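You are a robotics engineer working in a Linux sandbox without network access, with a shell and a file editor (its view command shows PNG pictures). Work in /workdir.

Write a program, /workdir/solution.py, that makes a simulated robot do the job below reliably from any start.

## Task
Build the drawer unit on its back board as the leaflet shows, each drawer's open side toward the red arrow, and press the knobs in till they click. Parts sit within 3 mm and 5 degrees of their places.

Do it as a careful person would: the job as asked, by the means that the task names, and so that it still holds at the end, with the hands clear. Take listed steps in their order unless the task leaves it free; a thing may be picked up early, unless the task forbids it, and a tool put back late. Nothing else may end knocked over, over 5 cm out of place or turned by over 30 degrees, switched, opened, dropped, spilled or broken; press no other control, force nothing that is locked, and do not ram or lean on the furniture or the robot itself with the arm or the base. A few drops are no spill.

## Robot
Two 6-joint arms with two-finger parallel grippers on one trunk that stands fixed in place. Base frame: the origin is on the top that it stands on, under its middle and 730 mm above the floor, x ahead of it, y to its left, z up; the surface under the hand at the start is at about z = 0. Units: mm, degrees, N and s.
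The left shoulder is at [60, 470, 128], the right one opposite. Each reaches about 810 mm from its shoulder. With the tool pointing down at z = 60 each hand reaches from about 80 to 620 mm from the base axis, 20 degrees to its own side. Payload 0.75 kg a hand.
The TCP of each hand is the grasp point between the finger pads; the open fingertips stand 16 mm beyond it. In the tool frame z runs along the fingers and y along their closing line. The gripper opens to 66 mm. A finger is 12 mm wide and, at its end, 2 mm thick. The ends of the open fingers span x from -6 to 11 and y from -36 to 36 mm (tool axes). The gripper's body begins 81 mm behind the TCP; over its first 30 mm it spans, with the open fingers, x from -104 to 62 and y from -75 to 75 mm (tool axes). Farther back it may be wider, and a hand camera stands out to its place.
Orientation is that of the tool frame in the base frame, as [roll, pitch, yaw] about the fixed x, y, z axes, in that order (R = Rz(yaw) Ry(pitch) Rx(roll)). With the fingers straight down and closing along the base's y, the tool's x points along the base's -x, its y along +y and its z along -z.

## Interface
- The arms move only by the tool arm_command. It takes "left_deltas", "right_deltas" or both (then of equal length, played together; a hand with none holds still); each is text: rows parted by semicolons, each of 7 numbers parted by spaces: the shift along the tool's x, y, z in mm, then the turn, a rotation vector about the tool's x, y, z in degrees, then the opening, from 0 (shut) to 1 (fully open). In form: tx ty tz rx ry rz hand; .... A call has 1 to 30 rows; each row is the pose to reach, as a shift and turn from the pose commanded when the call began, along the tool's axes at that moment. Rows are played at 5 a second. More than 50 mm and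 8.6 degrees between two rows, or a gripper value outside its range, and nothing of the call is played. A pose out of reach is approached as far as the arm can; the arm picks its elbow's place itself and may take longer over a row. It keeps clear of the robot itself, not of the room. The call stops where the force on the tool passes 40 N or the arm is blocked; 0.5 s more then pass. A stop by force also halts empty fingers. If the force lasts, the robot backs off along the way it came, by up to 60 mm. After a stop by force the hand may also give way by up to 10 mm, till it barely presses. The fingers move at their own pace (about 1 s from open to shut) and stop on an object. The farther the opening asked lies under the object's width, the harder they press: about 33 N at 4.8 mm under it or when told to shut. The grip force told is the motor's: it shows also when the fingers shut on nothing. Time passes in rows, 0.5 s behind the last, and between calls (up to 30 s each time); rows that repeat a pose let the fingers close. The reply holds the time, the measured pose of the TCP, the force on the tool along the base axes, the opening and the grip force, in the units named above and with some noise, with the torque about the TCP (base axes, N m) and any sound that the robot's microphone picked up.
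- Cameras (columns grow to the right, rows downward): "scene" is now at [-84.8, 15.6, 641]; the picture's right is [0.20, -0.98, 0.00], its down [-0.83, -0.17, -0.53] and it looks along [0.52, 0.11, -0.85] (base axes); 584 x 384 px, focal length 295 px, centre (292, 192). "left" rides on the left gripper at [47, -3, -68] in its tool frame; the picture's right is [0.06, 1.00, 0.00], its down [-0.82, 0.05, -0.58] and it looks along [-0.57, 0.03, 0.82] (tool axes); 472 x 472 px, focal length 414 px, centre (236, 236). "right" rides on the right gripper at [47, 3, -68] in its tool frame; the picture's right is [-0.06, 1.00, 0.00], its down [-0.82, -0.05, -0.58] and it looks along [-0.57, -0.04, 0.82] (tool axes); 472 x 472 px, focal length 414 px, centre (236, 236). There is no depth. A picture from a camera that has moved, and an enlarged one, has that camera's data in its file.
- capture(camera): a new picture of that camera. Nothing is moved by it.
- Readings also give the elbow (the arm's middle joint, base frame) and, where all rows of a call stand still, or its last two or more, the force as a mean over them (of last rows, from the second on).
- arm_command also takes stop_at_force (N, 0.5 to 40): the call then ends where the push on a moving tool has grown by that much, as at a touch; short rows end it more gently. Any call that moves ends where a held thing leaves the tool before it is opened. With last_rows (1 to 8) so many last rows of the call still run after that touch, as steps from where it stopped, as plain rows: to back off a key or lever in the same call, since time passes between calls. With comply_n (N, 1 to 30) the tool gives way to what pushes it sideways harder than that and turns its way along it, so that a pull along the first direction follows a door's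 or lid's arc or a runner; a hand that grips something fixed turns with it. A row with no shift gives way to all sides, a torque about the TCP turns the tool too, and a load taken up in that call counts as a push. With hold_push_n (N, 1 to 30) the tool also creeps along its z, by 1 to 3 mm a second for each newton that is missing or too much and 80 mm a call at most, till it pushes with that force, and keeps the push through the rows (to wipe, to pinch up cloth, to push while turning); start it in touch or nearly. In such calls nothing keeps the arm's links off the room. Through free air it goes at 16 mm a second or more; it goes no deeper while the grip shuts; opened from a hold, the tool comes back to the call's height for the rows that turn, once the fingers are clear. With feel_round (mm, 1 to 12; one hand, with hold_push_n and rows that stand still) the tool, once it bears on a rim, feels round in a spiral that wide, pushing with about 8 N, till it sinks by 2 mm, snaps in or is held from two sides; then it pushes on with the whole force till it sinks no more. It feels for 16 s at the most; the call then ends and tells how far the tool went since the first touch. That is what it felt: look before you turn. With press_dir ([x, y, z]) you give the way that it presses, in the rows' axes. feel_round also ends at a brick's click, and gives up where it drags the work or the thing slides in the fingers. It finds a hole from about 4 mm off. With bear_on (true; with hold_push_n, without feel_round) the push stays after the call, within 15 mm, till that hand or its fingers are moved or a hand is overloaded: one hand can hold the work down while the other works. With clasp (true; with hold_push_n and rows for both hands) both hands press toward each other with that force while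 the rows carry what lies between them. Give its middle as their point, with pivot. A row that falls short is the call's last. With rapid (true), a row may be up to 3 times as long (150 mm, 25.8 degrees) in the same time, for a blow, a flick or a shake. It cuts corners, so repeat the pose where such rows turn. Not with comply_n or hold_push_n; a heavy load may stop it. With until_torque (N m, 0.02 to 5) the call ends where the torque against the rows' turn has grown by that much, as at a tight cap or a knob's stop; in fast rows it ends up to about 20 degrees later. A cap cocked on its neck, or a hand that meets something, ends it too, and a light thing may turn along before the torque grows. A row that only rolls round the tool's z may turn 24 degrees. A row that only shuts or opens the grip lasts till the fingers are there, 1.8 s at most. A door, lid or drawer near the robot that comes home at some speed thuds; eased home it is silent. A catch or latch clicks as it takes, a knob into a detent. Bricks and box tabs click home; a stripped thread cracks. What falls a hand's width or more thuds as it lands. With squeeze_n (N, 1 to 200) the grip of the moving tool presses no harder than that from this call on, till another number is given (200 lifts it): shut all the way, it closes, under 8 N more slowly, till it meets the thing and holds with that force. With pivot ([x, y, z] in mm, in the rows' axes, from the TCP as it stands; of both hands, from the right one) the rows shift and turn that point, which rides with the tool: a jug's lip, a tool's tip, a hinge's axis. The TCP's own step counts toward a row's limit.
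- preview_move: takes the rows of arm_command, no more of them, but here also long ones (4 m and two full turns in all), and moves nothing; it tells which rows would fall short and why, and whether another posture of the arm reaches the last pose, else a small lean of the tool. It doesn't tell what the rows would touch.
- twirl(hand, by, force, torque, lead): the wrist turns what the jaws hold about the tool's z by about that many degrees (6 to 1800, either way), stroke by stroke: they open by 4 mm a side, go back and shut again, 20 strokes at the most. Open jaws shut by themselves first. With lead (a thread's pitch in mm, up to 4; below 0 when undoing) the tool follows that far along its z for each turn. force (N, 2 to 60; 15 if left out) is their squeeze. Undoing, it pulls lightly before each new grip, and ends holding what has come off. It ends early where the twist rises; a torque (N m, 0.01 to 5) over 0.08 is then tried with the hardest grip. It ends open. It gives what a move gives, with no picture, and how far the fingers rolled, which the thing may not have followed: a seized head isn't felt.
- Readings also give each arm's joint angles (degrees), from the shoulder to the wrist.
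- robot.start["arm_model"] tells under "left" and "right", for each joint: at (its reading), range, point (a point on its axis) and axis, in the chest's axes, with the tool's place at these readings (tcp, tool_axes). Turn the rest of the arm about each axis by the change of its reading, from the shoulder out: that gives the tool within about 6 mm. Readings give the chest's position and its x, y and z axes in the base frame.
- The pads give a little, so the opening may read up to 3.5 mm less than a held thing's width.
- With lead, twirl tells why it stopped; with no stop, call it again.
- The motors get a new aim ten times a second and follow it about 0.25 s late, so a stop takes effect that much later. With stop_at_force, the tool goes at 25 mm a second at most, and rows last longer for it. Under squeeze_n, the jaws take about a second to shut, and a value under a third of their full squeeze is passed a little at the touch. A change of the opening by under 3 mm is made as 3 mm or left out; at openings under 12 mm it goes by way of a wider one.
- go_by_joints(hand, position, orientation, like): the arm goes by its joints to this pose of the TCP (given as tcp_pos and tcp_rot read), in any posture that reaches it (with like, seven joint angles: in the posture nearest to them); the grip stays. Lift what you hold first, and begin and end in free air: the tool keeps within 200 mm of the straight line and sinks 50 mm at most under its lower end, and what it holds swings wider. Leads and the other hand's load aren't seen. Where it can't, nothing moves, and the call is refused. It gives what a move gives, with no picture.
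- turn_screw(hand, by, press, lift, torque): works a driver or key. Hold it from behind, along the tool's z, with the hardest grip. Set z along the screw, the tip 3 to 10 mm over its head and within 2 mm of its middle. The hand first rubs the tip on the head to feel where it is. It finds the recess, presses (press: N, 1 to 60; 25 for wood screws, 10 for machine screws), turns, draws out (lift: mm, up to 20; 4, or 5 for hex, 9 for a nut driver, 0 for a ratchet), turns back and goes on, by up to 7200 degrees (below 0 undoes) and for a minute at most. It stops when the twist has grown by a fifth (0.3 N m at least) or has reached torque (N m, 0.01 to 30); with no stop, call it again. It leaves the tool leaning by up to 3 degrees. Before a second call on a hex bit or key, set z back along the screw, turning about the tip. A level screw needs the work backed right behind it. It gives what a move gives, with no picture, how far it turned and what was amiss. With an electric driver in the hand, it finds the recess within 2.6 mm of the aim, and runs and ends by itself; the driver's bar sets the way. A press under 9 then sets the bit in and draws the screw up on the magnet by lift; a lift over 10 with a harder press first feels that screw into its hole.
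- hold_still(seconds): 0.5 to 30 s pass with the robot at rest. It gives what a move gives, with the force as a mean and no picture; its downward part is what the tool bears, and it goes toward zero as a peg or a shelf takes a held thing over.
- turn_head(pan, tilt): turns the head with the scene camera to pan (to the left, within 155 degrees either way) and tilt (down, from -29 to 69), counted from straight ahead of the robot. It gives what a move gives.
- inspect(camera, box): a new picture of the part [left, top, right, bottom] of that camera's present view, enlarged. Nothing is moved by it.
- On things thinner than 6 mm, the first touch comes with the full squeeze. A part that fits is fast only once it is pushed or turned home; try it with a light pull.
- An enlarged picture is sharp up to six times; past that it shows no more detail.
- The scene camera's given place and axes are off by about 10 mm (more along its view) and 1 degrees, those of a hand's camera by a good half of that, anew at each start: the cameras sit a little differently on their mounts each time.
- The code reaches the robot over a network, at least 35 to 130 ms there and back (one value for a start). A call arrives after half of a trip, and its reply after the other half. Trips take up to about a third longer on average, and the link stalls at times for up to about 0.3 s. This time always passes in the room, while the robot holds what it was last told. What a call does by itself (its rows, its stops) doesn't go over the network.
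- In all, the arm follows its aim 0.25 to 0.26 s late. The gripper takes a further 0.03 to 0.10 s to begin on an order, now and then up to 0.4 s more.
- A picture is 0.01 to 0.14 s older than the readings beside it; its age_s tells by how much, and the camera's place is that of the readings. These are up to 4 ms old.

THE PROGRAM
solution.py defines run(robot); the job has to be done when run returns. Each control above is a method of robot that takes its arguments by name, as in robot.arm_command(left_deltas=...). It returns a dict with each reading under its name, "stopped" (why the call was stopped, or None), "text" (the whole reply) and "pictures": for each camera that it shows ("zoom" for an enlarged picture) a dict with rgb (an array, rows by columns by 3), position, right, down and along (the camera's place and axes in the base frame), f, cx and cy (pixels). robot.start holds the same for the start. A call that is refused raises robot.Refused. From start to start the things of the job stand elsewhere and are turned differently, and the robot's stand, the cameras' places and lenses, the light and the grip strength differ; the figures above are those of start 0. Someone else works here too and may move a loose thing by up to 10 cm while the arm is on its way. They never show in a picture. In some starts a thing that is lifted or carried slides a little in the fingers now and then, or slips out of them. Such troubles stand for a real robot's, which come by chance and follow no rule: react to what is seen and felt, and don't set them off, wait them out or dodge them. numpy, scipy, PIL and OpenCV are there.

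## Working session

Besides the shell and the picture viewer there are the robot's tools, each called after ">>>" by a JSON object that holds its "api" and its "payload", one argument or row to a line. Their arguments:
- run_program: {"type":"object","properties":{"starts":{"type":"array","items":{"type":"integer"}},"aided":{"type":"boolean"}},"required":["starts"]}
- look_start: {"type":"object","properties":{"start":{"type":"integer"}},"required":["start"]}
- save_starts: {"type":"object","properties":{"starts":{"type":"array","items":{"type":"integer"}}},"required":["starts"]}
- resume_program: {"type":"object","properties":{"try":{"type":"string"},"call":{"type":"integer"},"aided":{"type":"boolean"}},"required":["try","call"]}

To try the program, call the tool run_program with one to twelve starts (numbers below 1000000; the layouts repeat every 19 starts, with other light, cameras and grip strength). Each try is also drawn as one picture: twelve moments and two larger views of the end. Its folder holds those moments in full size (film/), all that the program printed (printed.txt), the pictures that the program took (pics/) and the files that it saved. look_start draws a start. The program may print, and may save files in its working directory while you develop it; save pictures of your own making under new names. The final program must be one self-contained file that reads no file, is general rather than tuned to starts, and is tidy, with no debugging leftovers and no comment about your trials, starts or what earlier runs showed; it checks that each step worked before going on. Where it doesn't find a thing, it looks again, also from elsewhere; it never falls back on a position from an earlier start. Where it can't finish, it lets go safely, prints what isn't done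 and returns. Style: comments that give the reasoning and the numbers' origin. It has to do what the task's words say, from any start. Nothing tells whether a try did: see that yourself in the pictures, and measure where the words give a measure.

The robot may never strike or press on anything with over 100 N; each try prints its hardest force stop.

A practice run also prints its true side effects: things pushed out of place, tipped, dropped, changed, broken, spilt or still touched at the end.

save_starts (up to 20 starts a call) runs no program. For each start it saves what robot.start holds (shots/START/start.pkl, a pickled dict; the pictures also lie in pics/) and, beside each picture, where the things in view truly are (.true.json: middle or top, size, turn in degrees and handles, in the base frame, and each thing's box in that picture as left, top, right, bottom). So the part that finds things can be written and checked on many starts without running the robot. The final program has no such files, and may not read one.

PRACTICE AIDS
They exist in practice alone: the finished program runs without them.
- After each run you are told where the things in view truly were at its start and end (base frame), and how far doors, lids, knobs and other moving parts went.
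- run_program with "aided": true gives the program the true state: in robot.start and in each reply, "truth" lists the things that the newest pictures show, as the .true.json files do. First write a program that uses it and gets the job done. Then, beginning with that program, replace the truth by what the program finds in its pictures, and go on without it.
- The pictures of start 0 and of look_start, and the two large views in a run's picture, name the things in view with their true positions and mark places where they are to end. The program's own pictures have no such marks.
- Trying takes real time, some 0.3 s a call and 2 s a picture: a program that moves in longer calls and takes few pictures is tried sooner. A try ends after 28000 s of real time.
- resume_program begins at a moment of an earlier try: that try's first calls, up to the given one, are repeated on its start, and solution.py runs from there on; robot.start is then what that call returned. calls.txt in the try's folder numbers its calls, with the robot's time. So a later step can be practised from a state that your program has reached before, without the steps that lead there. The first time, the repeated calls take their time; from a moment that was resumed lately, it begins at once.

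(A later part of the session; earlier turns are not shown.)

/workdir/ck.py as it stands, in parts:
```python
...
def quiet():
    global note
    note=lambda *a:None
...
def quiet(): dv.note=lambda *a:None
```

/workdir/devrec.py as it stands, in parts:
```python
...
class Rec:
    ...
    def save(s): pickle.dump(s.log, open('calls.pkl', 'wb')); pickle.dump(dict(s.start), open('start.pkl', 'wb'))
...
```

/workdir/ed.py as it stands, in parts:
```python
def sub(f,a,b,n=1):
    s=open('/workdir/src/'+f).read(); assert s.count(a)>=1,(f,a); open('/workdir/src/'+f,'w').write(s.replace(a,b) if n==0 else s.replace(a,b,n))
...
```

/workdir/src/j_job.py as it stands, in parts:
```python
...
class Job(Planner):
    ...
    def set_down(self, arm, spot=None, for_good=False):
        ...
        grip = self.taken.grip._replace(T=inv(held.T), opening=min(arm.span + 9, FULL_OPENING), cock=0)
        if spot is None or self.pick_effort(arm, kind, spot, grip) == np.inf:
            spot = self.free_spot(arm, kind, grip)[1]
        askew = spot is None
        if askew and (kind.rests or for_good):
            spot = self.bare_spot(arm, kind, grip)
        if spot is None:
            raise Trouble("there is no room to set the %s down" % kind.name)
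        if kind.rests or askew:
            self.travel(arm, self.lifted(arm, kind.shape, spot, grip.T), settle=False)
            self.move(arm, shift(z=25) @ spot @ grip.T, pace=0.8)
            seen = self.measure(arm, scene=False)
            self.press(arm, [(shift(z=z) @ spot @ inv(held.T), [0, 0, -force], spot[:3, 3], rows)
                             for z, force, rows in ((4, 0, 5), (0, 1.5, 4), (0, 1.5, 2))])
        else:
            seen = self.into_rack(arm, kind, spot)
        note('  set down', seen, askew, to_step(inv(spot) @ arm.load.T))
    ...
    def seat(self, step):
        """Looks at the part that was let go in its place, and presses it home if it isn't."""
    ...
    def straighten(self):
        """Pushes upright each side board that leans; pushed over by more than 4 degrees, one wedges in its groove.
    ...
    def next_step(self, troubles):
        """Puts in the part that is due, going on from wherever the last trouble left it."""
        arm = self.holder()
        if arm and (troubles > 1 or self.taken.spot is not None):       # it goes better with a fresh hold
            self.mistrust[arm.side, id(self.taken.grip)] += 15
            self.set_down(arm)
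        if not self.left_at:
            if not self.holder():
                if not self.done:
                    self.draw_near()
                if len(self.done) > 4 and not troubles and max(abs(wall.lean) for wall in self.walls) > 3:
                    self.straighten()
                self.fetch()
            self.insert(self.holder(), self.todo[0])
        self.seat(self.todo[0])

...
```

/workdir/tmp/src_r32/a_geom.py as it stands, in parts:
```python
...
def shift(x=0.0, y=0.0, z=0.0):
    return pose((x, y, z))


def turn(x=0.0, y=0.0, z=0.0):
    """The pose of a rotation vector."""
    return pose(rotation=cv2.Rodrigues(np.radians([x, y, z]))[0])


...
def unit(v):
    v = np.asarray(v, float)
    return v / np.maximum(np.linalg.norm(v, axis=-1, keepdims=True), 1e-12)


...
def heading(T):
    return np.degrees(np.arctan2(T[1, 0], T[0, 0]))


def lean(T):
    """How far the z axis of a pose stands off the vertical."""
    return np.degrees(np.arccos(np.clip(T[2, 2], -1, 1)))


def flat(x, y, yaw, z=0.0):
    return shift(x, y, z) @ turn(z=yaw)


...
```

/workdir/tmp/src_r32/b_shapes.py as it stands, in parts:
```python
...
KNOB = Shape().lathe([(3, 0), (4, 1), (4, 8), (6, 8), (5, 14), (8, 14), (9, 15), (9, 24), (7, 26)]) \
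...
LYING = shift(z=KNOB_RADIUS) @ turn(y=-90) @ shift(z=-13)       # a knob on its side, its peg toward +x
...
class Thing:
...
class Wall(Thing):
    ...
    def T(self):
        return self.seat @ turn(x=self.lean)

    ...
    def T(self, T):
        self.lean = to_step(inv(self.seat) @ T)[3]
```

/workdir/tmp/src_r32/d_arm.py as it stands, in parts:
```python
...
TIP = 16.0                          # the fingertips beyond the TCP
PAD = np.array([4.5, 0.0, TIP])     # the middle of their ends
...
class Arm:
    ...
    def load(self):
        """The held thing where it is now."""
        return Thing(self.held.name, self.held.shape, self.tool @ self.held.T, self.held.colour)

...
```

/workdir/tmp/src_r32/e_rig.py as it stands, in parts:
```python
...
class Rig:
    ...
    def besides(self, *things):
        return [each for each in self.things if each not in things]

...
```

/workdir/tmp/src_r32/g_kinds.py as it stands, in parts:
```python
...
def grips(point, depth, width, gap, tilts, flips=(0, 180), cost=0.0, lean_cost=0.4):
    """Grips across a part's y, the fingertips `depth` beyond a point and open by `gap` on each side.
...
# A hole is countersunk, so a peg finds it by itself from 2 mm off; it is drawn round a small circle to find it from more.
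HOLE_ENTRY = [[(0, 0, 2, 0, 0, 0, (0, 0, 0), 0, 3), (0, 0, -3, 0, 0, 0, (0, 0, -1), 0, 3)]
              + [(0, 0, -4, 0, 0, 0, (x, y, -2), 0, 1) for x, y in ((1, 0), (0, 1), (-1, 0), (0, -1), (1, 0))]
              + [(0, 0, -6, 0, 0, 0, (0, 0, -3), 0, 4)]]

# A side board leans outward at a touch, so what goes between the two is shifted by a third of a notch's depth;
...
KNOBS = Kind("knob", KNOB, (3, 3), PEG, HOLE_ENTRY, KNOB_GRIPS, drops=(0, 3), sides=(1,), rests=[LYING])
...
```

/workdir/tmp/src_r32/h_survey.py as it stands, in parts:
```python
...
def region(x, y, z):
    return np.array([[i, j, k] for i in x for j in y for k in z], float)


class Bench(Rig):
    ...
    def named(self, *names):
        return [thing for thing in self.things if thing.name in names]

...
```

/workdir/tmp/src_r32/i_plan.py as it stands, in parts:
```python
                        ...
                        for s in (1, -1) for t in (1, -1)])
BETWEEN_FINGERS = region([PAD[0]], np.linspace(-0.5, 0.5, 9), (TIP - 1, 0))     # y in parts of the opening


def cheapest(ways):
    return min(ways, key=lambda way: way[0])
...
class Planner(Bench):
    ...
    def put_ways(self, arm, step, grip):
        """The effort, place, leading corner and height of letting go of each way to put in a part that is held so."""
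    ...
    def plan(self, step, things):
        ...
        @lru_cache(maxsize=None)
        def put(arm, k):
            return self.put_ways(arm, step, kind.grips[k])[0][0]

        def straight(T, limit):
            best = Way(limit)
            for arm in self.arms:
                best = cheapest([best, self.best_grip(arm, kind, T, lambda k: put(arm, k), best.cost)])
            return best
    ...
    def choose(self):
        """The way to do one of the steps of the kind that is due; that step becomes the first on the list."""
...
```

```bash
cd /workdir && python3 - <<'EOF'
import glob,json,numpy as np
for f in sorted(glob.glob('runs/032_start76/pics/*.json'),key=lambda p:int(p.split('/')[-1].split('_')[0])):
    n=int(f.split('/')[-1].split('_')[0])
    if n>630 and 'zoom' not in f:
        d=json.load(open(f)); print(f.split('/')[-1][:-5],np.round(d['position']).astype(int),np.round(d['along'],1),end=' | ')
EOF
```

```text
632_right [ 262 -213  160] [-0.1 -0.  -1. ] | 637_right [ 230 -213  262] [-0.1 -0.  -1. ] | 639_right [184  95 262] [-0.1  0.1 -1. ] | 642_right [185  94 226] [-0.1  0.1 -1. ] | 645_right [185  94 224] [-0.1  0.1 -1. ] | 648_right [185  94 212] [-0.1  0.1 -1. ] | 654_right [192  64 245] [-0.1  0.1 -1. ] | 658_right [ 253 -252  138] [-0.5 -0.3 -0.8] | 664_right [ 253 -251  238] [-0.5 -0.3 -0.8] | 674_right [249 -36 115] [-0.6  0.  -0.8] | 679_right [248 -37 137] [-0.6  0.  -0.8] | 684_right [248 -37 239] [-0.6  0.  -0.8] | 693_right [249 -36 118] [-0.6  0.  -0.8] | 698_right [248 -38 137] [-0.6  0.  -0.8] | 703_right [248 -37 237] [-0.6  0.  -0.8] | 711_right [247 -36 117] [-0.6  0.  -0.8] | 716_right [248 -80 126] [-0.6  0.3 -0.8] | 721_right [246 -64 232] [-0.6  0.3 -0.7] | 730_right [247 -37 116] [-0.6  0.  -0.8] | 735_right [249 -37 136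] [-0.6  0.  -0.8] | 740_right [249 -38 237] [-0.6  0.  -0.8] | 748_right [248 -37 115] [-0.6  0.  -0.8] | 755_right [164 -31 141] [ 0.6 -0.  -0.8] | 760_right [163 -31 239] [ 0.6 -0.  -0.8] | 763_right [289 -61 115] [-0.5  0.3 -0.8] | 768_right [357 -98  75] [-0.8  0.5 -0.2] | 773_right [326 -82 186] [-0.8  0.5 -0.2] | 777_right [248  71 254] [-0.1  0.1 -1. ] | 780_right [248  71 223] [-0.1  0.2 -1. ] | 783_right [247  72 209] [-0.1  0.1 -1. ] | 789_right [256  39 238] [-0.1  0.1 -1. ] | 795_right [ 182 -354  160] [ 0.4  0.4 -0.8] | 797_right [ 246 -305  146] [-0.   0.3 -1. ] | 802_right [ 249 -320  249] [-0.   0.3 -1. ] | 805_right [256 -36 116] [-0.6  0.  -0.8] | 811_right [ 211 -164   60] [ 0.   1.  -0.1] | 816_right [ 210 -129  178] [ 0.   1.  -0.1] | 818_right [297  72 263] [-0.1 -0.  -1. ] | 821_right [291  64 220] [ 0.   0.1 -1. ] | 824_right [290  64 208] [ 0.   0.1 -1. ] | 830_right [268  43 244] [ 0.   0.1 -1. ] | 
```

```bash
cd /workdir && cat ck.py; ls runs/031_start57/ck_*s1[5-8]*; grep -n "plan knob\|insert knob\|held\|at grip" runs/031_start57/notes.txt | tail -42 | cut -c1-170
```

```text
from dv import *
_n=note
exec(open('/workdir/devrec.py').read().split("def run(robot)")[0])
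note=_n
def load(run,name):
    f=[f for f in glob.glob(run+'/ck_*_%s.pkl'%name)][0]
    r=Replay(run); r.t=0
    job=restore(r,f); r.k=[i for i,c in enumerate(r.log) if c[0]>r.n][0] if r.log[-1][0]>r.n else len(r.log)
    r.p=sum(c[1] in('capture','inspect') for c in r.log[:r.k])
    return job
def replay(run,ck,step,maxn=999):
    """Replays a step; gives the list of (call, views, things) for each measure."""
    job=load(run,ck); out=[]; views=[]
    hv,sv,me=job.hand_view,job.scene_view,job.measure
    job.hand_view=lambda a:(views.append(hv(a)),views[-1])[1]
    job.scene_view=lambda *a,**k:(views.append(sv(*a,**k)),views[-1])[1]
    def measure(arm,loose=(),**k):
        views.clear(); r=me(arm,loose,**k); views[0].T=arm.tool@arm.mount
        out.append((job.robot.log[job.robot.k-1][0],list(views),[Thing(t.name,t.shape,t.T) for t,_ in loose]+([arm.load] if arm.held else []),arm.blinds))
        if len(out)>=maxn: raise KeyboardInterrupt
        return r
    job.measure=measure; job.robot.n=0
    try: job.do(STEPS[step])
    except (KeyboardInterrupt,Trouble,AssertionError,IndexError) as e: print(repr(e))
    return job,out
def show(items,cols=3,size=620):
    ims=[]
    for v,things,blinds in items:
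        ims.append(overlay(v,things,size/max(v.size),blinds))
    sheet(ims,cols)
def quiet():
    global note
    note=lambda *a:None
import dv
def quiet(): dv.note=lambda *a:None
runs/031_start57/ck_656_s15.pkl
runs/031_start57/ck_687_s16.pkl
runs/031_start57/ck_713_s17.pkl
runs/031_start57/ck_752_s18.pkl
1060:insert knob [(6, 3)] t 1083.60
1072:  held [-1.34 -0.04 -0.27 -0.    0.82 -0.  ]
1089:  held [-1.54  0.01  0.1  -0.04  0.13 -0.05]
1102:  held [-1.64  0.    0.26  0.01  0.03  0.01]
1122:  held [-1.54  0.01  0.1   0.   -0.19  0.  ]
1129:plan knob None 22.68 ('right', array([ 457.16, -198.35,   10.  ]), 50, 18, False) t 1146.90 call 632
1132:  at grip [ 1.64  0.17 -0.79  0.04 -0.07  0.  ]
1140:  held [-1.88 -0.06  0.6   0.09  0.53  0.11]
1141:insert knob [(17, 0), (19, 0)] t 1170.80
1144:  held [-2.16 -0.09  0.81  0.15  0.15  0.18]
1148:  held [-1.84 -0.02  0.34  0.09 -0.42  0.11]
1155:  held [-1.76  0.02  0.17 -0.07  0.45 -0.08]
1164:plan knob None 5.91 ('right', array([ 207.88, -200.09,   10.  ]), 45, 18, False) t 1201.90 call 656
1167:  at grip [-0.16  0.24 -1.93 -0.06 -0.2  -0.36]
1175:  held [-0.19 -0.02  1.11  0.01  1.2   0.01]
1176:insert knob [(2, 3), (15, 3)] t 1218.60
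1179:  held [-0.2  -0.01  0.87 -0.01  0.42 -0.01]
1192:  held [ 0.01  0.02  0.56 -0.05  0.48 -0.05]
1205:  held [ 0.04  0.02  0.52 -0.05  0.35 -0.05]
1218:  held [-0.04  0.01  0.64  0.    0.95  0.  ]
1231:  held [-0.08  0.04  0.65 -0.06  0.84 -0.06]
1251:  held [-0.07  0.    0.68  0.03  0.38  0.03]
1258:plan knob None 24.93 ('right', array([ 229.27, -242.58,    9.07]), 15, 18, False) t 1280.80 call 687
1286:  at grip [-0.44  1.75 -0.11 -0.03  0.01 -0.11]
1294:  held [ 0.47 -0.03 -0.18  0.02 -0.1  -0.08]
1295:insert knob [(2, 0), (12, 0)] t 1304.20
1298:  held [ 0.78  0.03 -0.56  0.02 -0.88 -0.08]
1302:  held [ 0.8  -0.01 -0.57 -0.   -1.02  0.  ]
1306:  held [ 1.01  0.11 -0.92  0.08 -1.34 -0.29]
1317:  held [ 1.04  0.01 -0.89 -0.   -1.12  0.  ]
1326:plan knob None 70.15 ('right', array([ 259.88, -288.03,    9.25]), 20, 26.0, array([208.5 ,  11.26,   9.  ])) t 1334.10 call 713
1329:  at grip [ 1.74 -0.24 -1.42  0.25 -0.22 -0.24]
1337:  held [-1.74 -0.15  1.48 -0.18  0.22  0.22]
1344:  held [-1.9  -0.17  1.51 -0.2   0.22  0.28]
1346:plan knob None 2.10 ('right', array([208.35,  10.56,   9.  ]), 45, 18, False) t 1371.00 call 726
1353:  at grip [-0.07 -0.35  0.08 -0.07  0.16 -0.18]
1361:  held [ 0.57 -0.02 -1.39 -0.04 -0.1  -0.04]
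1362:insert knob [(3, 3), (19, 3), (39, 3)] t 1385.90
1365:  held [ 0.85  0.01 -1.96 -0.15  0.72 -0.14]
1369:  held [ 0.79 -0.   -1.9   0.01  1.03  0.01]
1373:  held [ 0.73  0.02 -1.83 -0.07  1.56 -0.07]
1380:  held [ 0.84 -0.01 -1.97  0.    0.58  0.  ]
```

```bash
cd /workdir && python3 - <<'EOF'
from PIL import Image, ImageDraw
import glob
fs=['679_right','684_right','698_right','703_right','716_right','721_right','735_right','740_right','755_right','760_right','768_right','773_right']
W=Image.new('RGB',(6*260,2*260))
for k,s in enumerate(fs):
    im=Image.open('/workdir/runs/032_start76/pics/%s.png'%s).convert('RGB').crop((86,120,386,420)).resize((260,260)); ImageDraw.Draw(im).text((4,4),s,fill='yellow')
    W.paste(im,(k//2*260,k%2*260))
W.save('/workdir/tmp/k76.png')
EOF
```

```text
(no output)
```

View /workdir/tmp/k76.png

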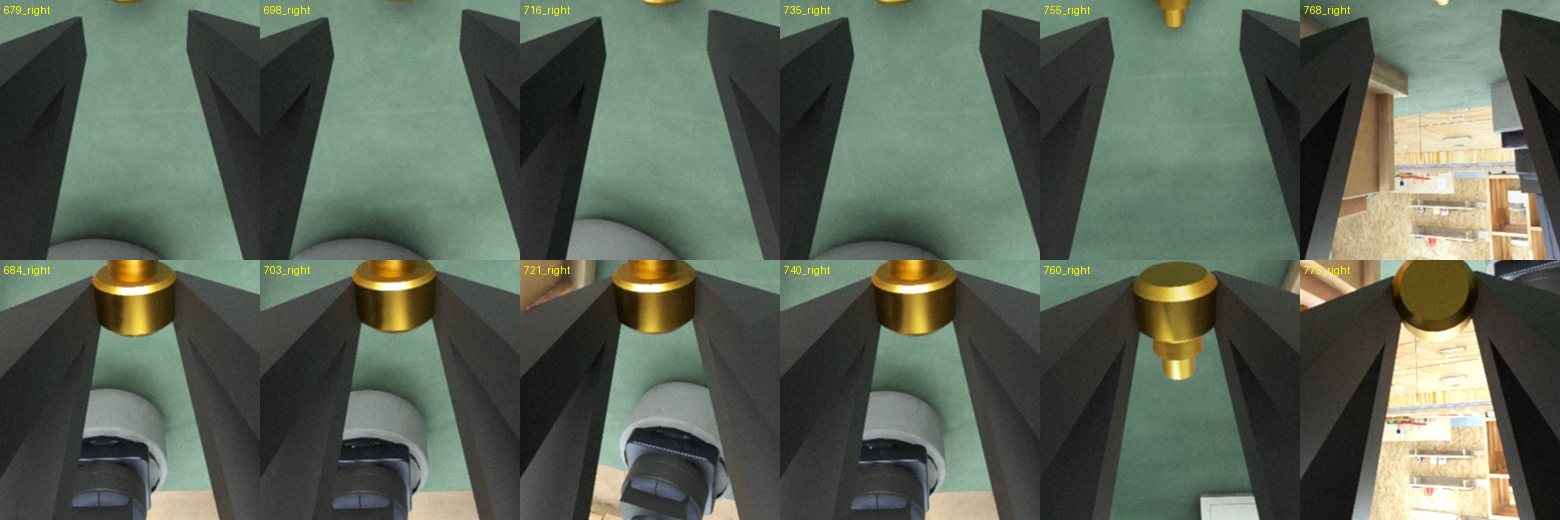

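```bash
cd /workdir && cat dv.py | head -30; cat > t36.py <<'EOF'
from ck import *
quiet()
job=load('runs/031_start57','s16')
print(job.unit.T[:3,3],heading(job.unit.T),[np.round(s.places[0][:3,3]) for s in job.todo])
job.unit.T=flat(243,128.9,-14,job.unit.T[2,3])
job.things=job.besides(*job.named('knob'))
step=job.todo[0]
for arm in job.arms:
  for k,g in enumerate(KNOBS.grips):
    w=job.put_ways(arm,step,g)[0]
    if w[0]<np.inf:
        res=[]
        for dx,dz in((2,0),(-2,0),(0,2),(0,-2)):
            res.append(round(float(job.put_ways(arm,step,g._replace(T=g.T@shift(dx,0,dz)))[0][0]),0))
        print(arm.side,k,'cost',g.cost,'tilt',round(180-lean(g.T)),g.width,'put',round(w[0]),w[3],res)
EOF
export OMP_NUM_THREADS=1 OPENBLAS_NUM_THREADS=1; time python3 t36.py
```

```text
# offline helpers
import glob,pickle,json,sys,time
import os
for f in sorted(glob.glob(os.environ.get('SRC','/workdir/src')+'/[a-y]_*.py')): exec(compile(open(f).read(),f,'exec'))
np.set_printoptions(suppress=True,linewidth=170,precision=2)
def loadpic(f):
    f=f[:-4] if f.endswith('.png') else f
    j=json.load(open(f+'.json')); j['rgb']=cv2.imread(f+'.png')[:,:,::-1].copy(); return j
def overlay(view,items,scale=2,others=(),cam=None):
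    im=cv2.resize(view.rgb.astype(np.uint8),None,fx=scale,fy=scale,interpolation=cv2.INTER_CUBIC)
    cam=view.T if cam is None else cam
    for k,t in enumerate(items):
        p,a=visible_edges(view,cam,t.shape,t.T,[o for o in [*items,*others] if o is not t],2)
        for u in view.pixels(apply(inv(cam)@t.T,p))*scale:
            cv2.circle(im,(int((u[0]-.5)*16),int((u[1]-.5)*16)),10,[(255,0,0),(0,255,255),(0,80,255),(255,0,255)][k%4],-1,cv2.LINE_AA,4)
    return im
def sheet(ims,cols,path='/workdir/tmp/a.png'):
    h=max(i.shape[0] for i in ims);w=max(i.shape[1] for i in ims); M=np.zeros((h*((len(ims)+cols-1)//cols),w*cols,3),np.uint8)
    for k,i in enumerate(ims): M[(k//cols)*h:(k//cols)*h+i.shape[0],(k%cols)*w:(k%cols)*w+i.shape[1]]=i
    cv2.imwrite(path,M[:,:,::-1])
def picfiles(folder): return sorted((f for f in glob.glob(folder+'/pics/*.png') if '/000_' not in f),key=lambda f:int(f.split('/')[-1].split('_')[0]))
class Replay:
    """Gives back the replies of a run, whatever is asked."""
    class Refused(Exception): pass
    def __init__(s,folder):
        s.folder=folder; s.log=pickle.load(open(folder+'/calls.pkl','rb')); s.k=0
        n=int(folder.rstrip('/').split('start')[-1])
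        if os.path.exists(folder+'/start.pkl'): s.start=pickle.load(open(folder+'/start.pkl','rb'))
        else: s.start=pickle.load(open(f'/workdir/shots/{n}/start.pkl','rb'))
        s.files=picfiles(folder); s.p=0
[234.38 149.42  18.  ] -14.156567950371349 [array([  0., -32.,  80.]), array([ 64., -32.,  80.])]
left 0 cost 0.0 tilt 45 18 put 2 3 [2.0, 4.0, 4.0, 2.0]
left 1 cost 2.0 tilt 40 18 put 2 3 [2.0, 2.0, 3.0, 1.0]
left 2 cost 2.0 tilt 50 18 put 2 3 [2.0, 5.0, 4.0, 2.0]
left 3 cost 6.0 tilt 30 18 put 2 3 [0.0, 2.0, 2.0, 0.0]
left 10 cost 12.0 tilt 15 18 put 0 0 [0.0, 0.0, 2.0, 0.0]
right 0 cost 0.0 tilt 45 18 put 2 3 [2.0, 4.0, 4.0, 2.0]
right 1 cost 2.0 tilt 40 18 put 2 3 [2.0, 2.0, 3.0, 1.0]
right 2 cost 2.0 tilt 50 18 put 2 3 [2.0, 5.0, 4.0, 2.0]
right 3 cost 6.0 tilt 30 18 put 3 3 [1.0, 2.0, 3.0, 1.0]
right 5 cost 8.0 tilt 90 18 put 8 3 [16.0, 2.0, 9.0, 8.0]
right 6 cost 9.5 tilt 75 18 put 14 3 [6.0, inf, 16.0, 12.0]
right 7 cost 9.5 tilt 75 18 put 2 3 [2.0, 0.0, 2.0, 1.0]
right 10 cost 12.0 tilt 15 18 put 27 0 [28.0, 25.0, 28.0, 27.0]
right 12 cost 12.0 tilt 90 18 put 8 3 [16.0, 2.0, 9.0, 8.0]
right 13 cost 13.5 tilt 75 18 put 14 3 [6.0, inf, 16.0, 12.0]
right 14 cost 13.5 tilt 75 18 put 2 3 [2.0, 0.0, 2.0, 1.0]
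real	0m6.886s
user	0m6.505s
sys	0m0.238s
```

```bash
cd /workdir && python3 - <<'EOF'
import glob,json,numpy as np
for f in sorted(glob.glob('runs/032_start90/pics/*.json'),key=lambda p:int(p.split('/')[-1].split('_')[0])):
    n=int(f.split('/')[-1].split('_')[0])
    if 200<n<480:
        d=json.load(open(f))
        if 'zoom' in f: print('z%d'%n,end=' ')
        else: print('\n',f.split('/')[-1][:-5],np.round(d['position']).astype(int),end=' ')
EOF
```

```text
 204_left [369 378 256] z205 z206 
 209_left [238  68 270] z210 
 212_left [236  66 248] z213 
 215_left [236  65 248] z216 
 218_left [236  67 237] z219 
 222_left [233  41 228] z223 
 225_left [233  41 215] z226 
 228_left [233  40 196] z229 
 232_left [233  39 177] z233 
 235_left [234  38 153] z236 
 239_left [235  36 194] z240 
 243_left [288 379 185] 
 248_left [289 378 246] z249 z250 
 252_left [230 130 259] z253 
 256_left [232 126 237] z257 
 259_left [230 127 236] z260 
 262_left [230 127 236] z263 
 265_left [229 130 228] z266 
 268_left [227  97 221] z269 
 274_left [288 379 247] z275 z276 
 278_left [232 130 258] z279 
 281_left [231 128 236] z282 
 284_left [230 128 237] z285 
 288_left [231 129 228] z289 
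 291_left [228  96 219] z292 
 294_left [228  96 207] z295 
 297_left [228  94 191] z298 
 301_left [226  93 171] z302 
 306_left [288 380 247] z307 z308 z312 z313 z314 z315 z316 z317 z318 z319 z320 z321 z324 z325 z326 z327 z328 z329 z330 z331 z332 
 334_left [313 377 248] z335 
 337_left [313 378 165] z338 
 340_left [311 378 160] z341 
 343_left [312 378 162] z344 
 347_left [286 379 147] z348 
 354_left [293 294 186] 
 360_left [293 295 250] z361 z362 z366 z367 z368 z369 z370 z371 z372 z373 z374 
 376_left [317 293 248] z377 
 379_left [321 292 165] z380 
 382_left [321 292 164] z383 
 385_left [320 291 163] z386 
 389_left [320 291 163] z390 
 392_left [295 293 148] z393 
 399_left [288 356 191] 
 405_left [288 363 253] z406 z407 
 410_left [151 101 259] z411 z417 
 419_left [244 131 266] z420 
 422_left [244 128 246] z423 
 425_left [246 128 244] z426 
 428_left [246 129 244] z429 
 431_left [246 128 243] z432 
 434_left [245 132 233] z435 
 437_left [241  97 226] z438 
 441_left [241  98 215] z442 
 444_left [241  97 198] z445 
 447_left [241  97 177] z448 
 450_left [240  96 158] z451 
 454_left [246  95 205] z455 
 457_left [247 379 192] 
 463_left [246 380 254] z464 
 466_left [265 138 264] z467 
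 469_left [263 139 243] z470 
 472_left [263 137 244] z473 
 475_left [264 137 240] z476 
 478_left [265 136 232] z479 
```

```bash
cd /workdir && python3 - <<'EOF'
from PIL import Image, ImageDraw
fs=['250_zoom','302_zoom','308_zoom','313_zoom','320_zoom','332_zoom','362_zoom','374_zoom','407_zoom','411_zoom','417_zoom','455_zoom']
W=Image.new('RGB',(4*400,3*270))
for k,s in enumerate(fs):
    im=Image.open('/workdir/runs/032_start90/pics/%s.png'%s).convert('RGB'); im.thumbnail((400,270)); ImageDraw.Draw(im).text((4,4),s,fill='yellow')
    W.paste(im,(k%4*400,k//4*270))
W.save('/workdir/tmp/s90.png')
EOF
```

```text
(no output)
```

View /workdir/tmp/s90.png

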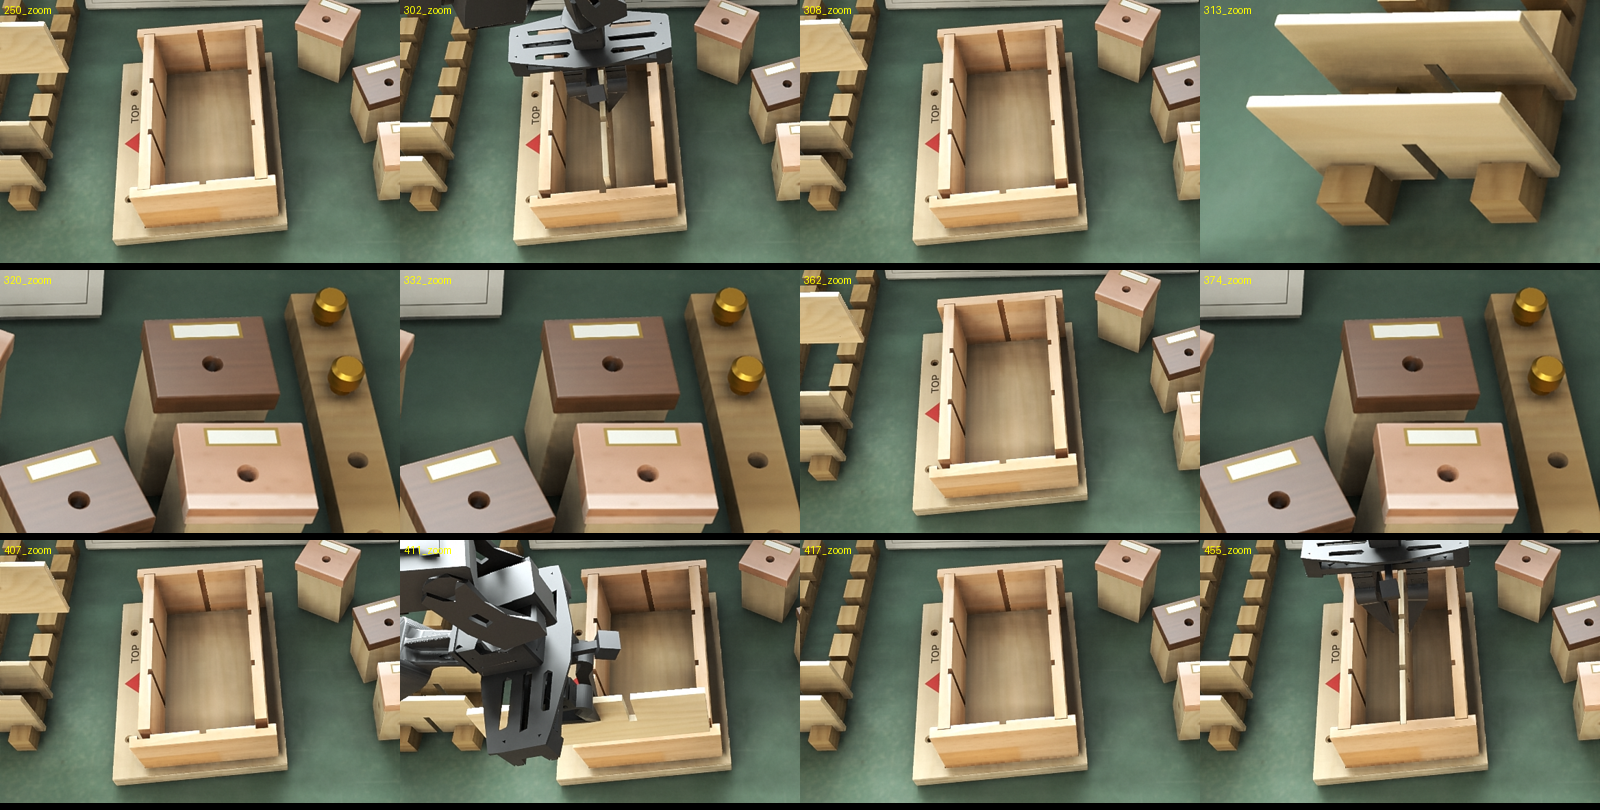

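```bash
cd /workdir && python3 - <<'EOF'
from ed import sub, between
sub('j_job.py','''                if len(self.done) > 4 and not troubles and max(abs(wall.lean) for wall in self.walls) > 3:
                    self.straighten()
''','''                # Empty fingers have more ways to right a side board than a held board has. They try only every
                # other time, so that one that won't stand doesn't stop the work.
                leaning = len(self.done) > 4 and max(abs(wall.lean) for wall in self.walls) > 3
                if self.walls and troubles % 2 == 0 and (troubles or leaning):
                    self.straighten()
'''.replace('leaning =','askew =').replace('or leaning','or askew'))
sub('i_plan.py','''        def put(arm, k):
            return self.put_ways(arm, step, kind.grips[k])[0][0]
''','''        def put(arm, k):
            grip = kind.grips[k]
            effort = self.put_ways(arm, step, grip)[0][0]
            tight = kind is KNOBS and effort < np.inf \\
                and any(self.put_ways(arm, step, grip._replace(T=grip.T @ error))[0][0] == np.inf for error in HOLD_ERRORS)
            return effort + 30 * tight
''')
sub('i_plan.py','''BETWEEN_FINGERS = region([PAD[0]], np.linspace(-0.5, 0.5, 9), (TIP - 1, 0))     # y in parts of the opening
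''','''BETWEEN_FINGERS = region([PAD[0]], np.linspace(-0.5, 0.5, 9), (TIP - 1, 0))     # y in parts of the opening
# The play in the joints shifts a hold on a knob, and the pads let it swivel; a way with no room for that is a last resort.
HOLD_ERRORS = [shift(x) @ turn(y=angle) for x in (3, -3) for angle in (2, -2)]
''')
sub('g_kinds.py','''HOLE_ENTRY = [[(0, 0, 2, 0, 0, 0, (0, 0, 0), 0, 3), (0, 0, -3, 0, 0, 0, (0, 0, -1), 0, 3)]
              + [(0, 0, -4, 0, 0, 0, (x, y, -2), 0, 1) for x, y in ((1, 0), (0, 1), (-1, 0), (0, -1), (1, 0))]
              + [(0, 0, -6, 0, 0, 0, (0, 0, -3), 0, 4)]]
''','''# It is aimed 0.7 mm aside, since the leaning hand gives way by that much as the peg touches.
HOLE_ENTRY = [[(0.7, 0, 2, 0, 0, 0, (0, 0, 0), 0, 3), (0.7, 0, -3, 0, 0, 0, (0, 0, -1), 0, 3)]
              + [(0.7, 0, -4, 0, 0, 0, (x, y, -2), 0, 1) for x, y in ((1, 0), (0, 1), (-1, 0), (0, -1), (1, 0))]
              + [(0.7, 0, -6, 0, 0, 0, (0, 0, -3), 0, 4)]]
''')
EOF
cat > t37.py <<'EOF'
from ck import *
quiet()
job=load('runs/031_start57','s16')
job.unit.T=flat(243,128.9,-14,job.unit.T[2,3])
job.things=job.besides(*job.named('knob'))
step=job.todo[0]
for arm in job.arms:
  for k,g in enumerate(KNOBS.grips):
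    w=job.put_ways(arm,step,g)[0]
    if w[0]<np.inf:
        print(arm.side,k,'cost',g.cost,'tilt',round(180-lean(g.T)),'cam x up',round(g.T[2,0],2),'put',round(w[0]),[round(float(job.put_ways(arm,step,g._replace(T=g.T@e))[0][0]),0) for e in HOLD_ERRORS])
for yaw in range(0,360,60):
    job.things=job.besides(*job.named('knob'))+[Thing('knob',KNOB,flat(205,-40,yaw)@LYING)]
    t=time.time(); w=job.choose(); print(yaw,round(w.cost),w.arm.side,round(180-lean(w.grip.T)),round(w.grip.T[2,0],2),w.spot is not None,round(time.time()-t,1))
# near side board of start 90, with empty fingers
job=load('runs/031_start71','s3')
job.unit.T=flat(265,99.5,5,job.unit.T[2,3])
k=int(np.argmin([w.seat[0,3] for w in job.walls])); print([w.seat[:2,3] for w in job.walls])
job.leans=lambda: np.array([6.0*(i==k) for i in range(2)])
def trav(arm,goal,settle=True): print('travel',arm.side,goal[:3,3],round(180-lean(goal))); raise KeyboardInterrupt
job.park=lambda a:None; job.travel=trav
try: job.straighten()
except (KeyboardInterrupt,Trouble) as e: print(repr(e))
EOF
export OMP_NUM_THREADS=1 OPENBLAS_NUM_THREADS=1; time python3 t37.py
```

```text
left 0 cost 0.0 tilt 45 cam x up 0.71 put 2 [0.0, 1.0, 5.0, 8.0]
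left 1 cost 2.0 tilt 40 cam x up 0.64 put 2 [0.0, 0.0, 4.0, 6.0]
left 2 cost 2.0 tilt 50 cam x up 0.77 put 2 [0.0, 1.0, 6.0, 9.0]
left 3 cost 6.0 tilt 30 cam x up 0.5 put 2 [0.0, 0.0, 2.0, 2.0]
left 10 cost 12.0 tilt 15 cam x up 0.26 put 0 [0.0, 0.0, 1.0, 1.0]
right 0 cost 0.0 tilt 45 cam x up 0.71 put 2 [0.0, 1.0, 5.0, 8.0]
right 1 cost 2.0 tilt 40 cam x up 0.64 put 2 [0.0, 0.0, 4.0, 6.0]
right 2 cost 2.0 tilt 50 cam x up 0.77 put 2 [0.0, 1.0, 6.0, 9.0]
right 3 cost 6.0 tilt 30 cam x up 0.5 put 2 [0.0, 4.0, 2.0, 4.0]
right 5 cost 8.0 tilt 90 cam x up -1.0 put 8 [inf, inf, 2.0, inf]
right 6 cost 9.5 tilt 75 cam x up 0.97 put 14 [7.0, 2.0, inf, inf]
right 7 cost 9.5 tilt 75 cam x up -0.97 put 2 [6.0, 3.0, 0.0, 0.0]
right 10 cost 12.0 tilt 15 cam x up 0.26 put 26 [23.0, 33.0, 19.0, 29.0]
right 12 cost 12.0 tilt 90 cam x up -1.0 put 8 [inf, inf, 2.0, inf]
right 13 cost 13.5 tilt 75 cam x up 0.97 put 14 [7.0, 2.0, inf, inf]
right 14 cost 13.5 tilt 75 cam x up -0.97 put 2 [6.0, 3.0, 0.0, 0.0]
0 47 right 90 -1.0 False 4.7
60 24 right 75 -0.97 False 1.6
120 2 right 45 0.71 False 1.4
180 5 right 50 0.77 False 1.1
240 52 right 90 0.0 True 10.6
300 46 right 90 -1.0 False 3.6
[array([363.62, 108.13]), array([166.38,  90.87])]
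travel left [134.58 127.34 137.11] 30
KeyboardInterrupt()
real	0m29.251s
user	0m28.555s
sys	0m0.525s
```

```bash
cd /workdir && python3 - <<'EOF'
from ed import sub
sub('i_plan.py','return effort + 30 * tight','return effort + 45 * tight')
EOF
python3 strip.py tmp/final.py && python3 lint.py tmp/final.py && ./build.sh exp.py && rm -rf tmp/src_r33 && cp -r src tmp/src_r33
```

```text
unused def run
lines 2624 over 130: []
2717 solution.py
```

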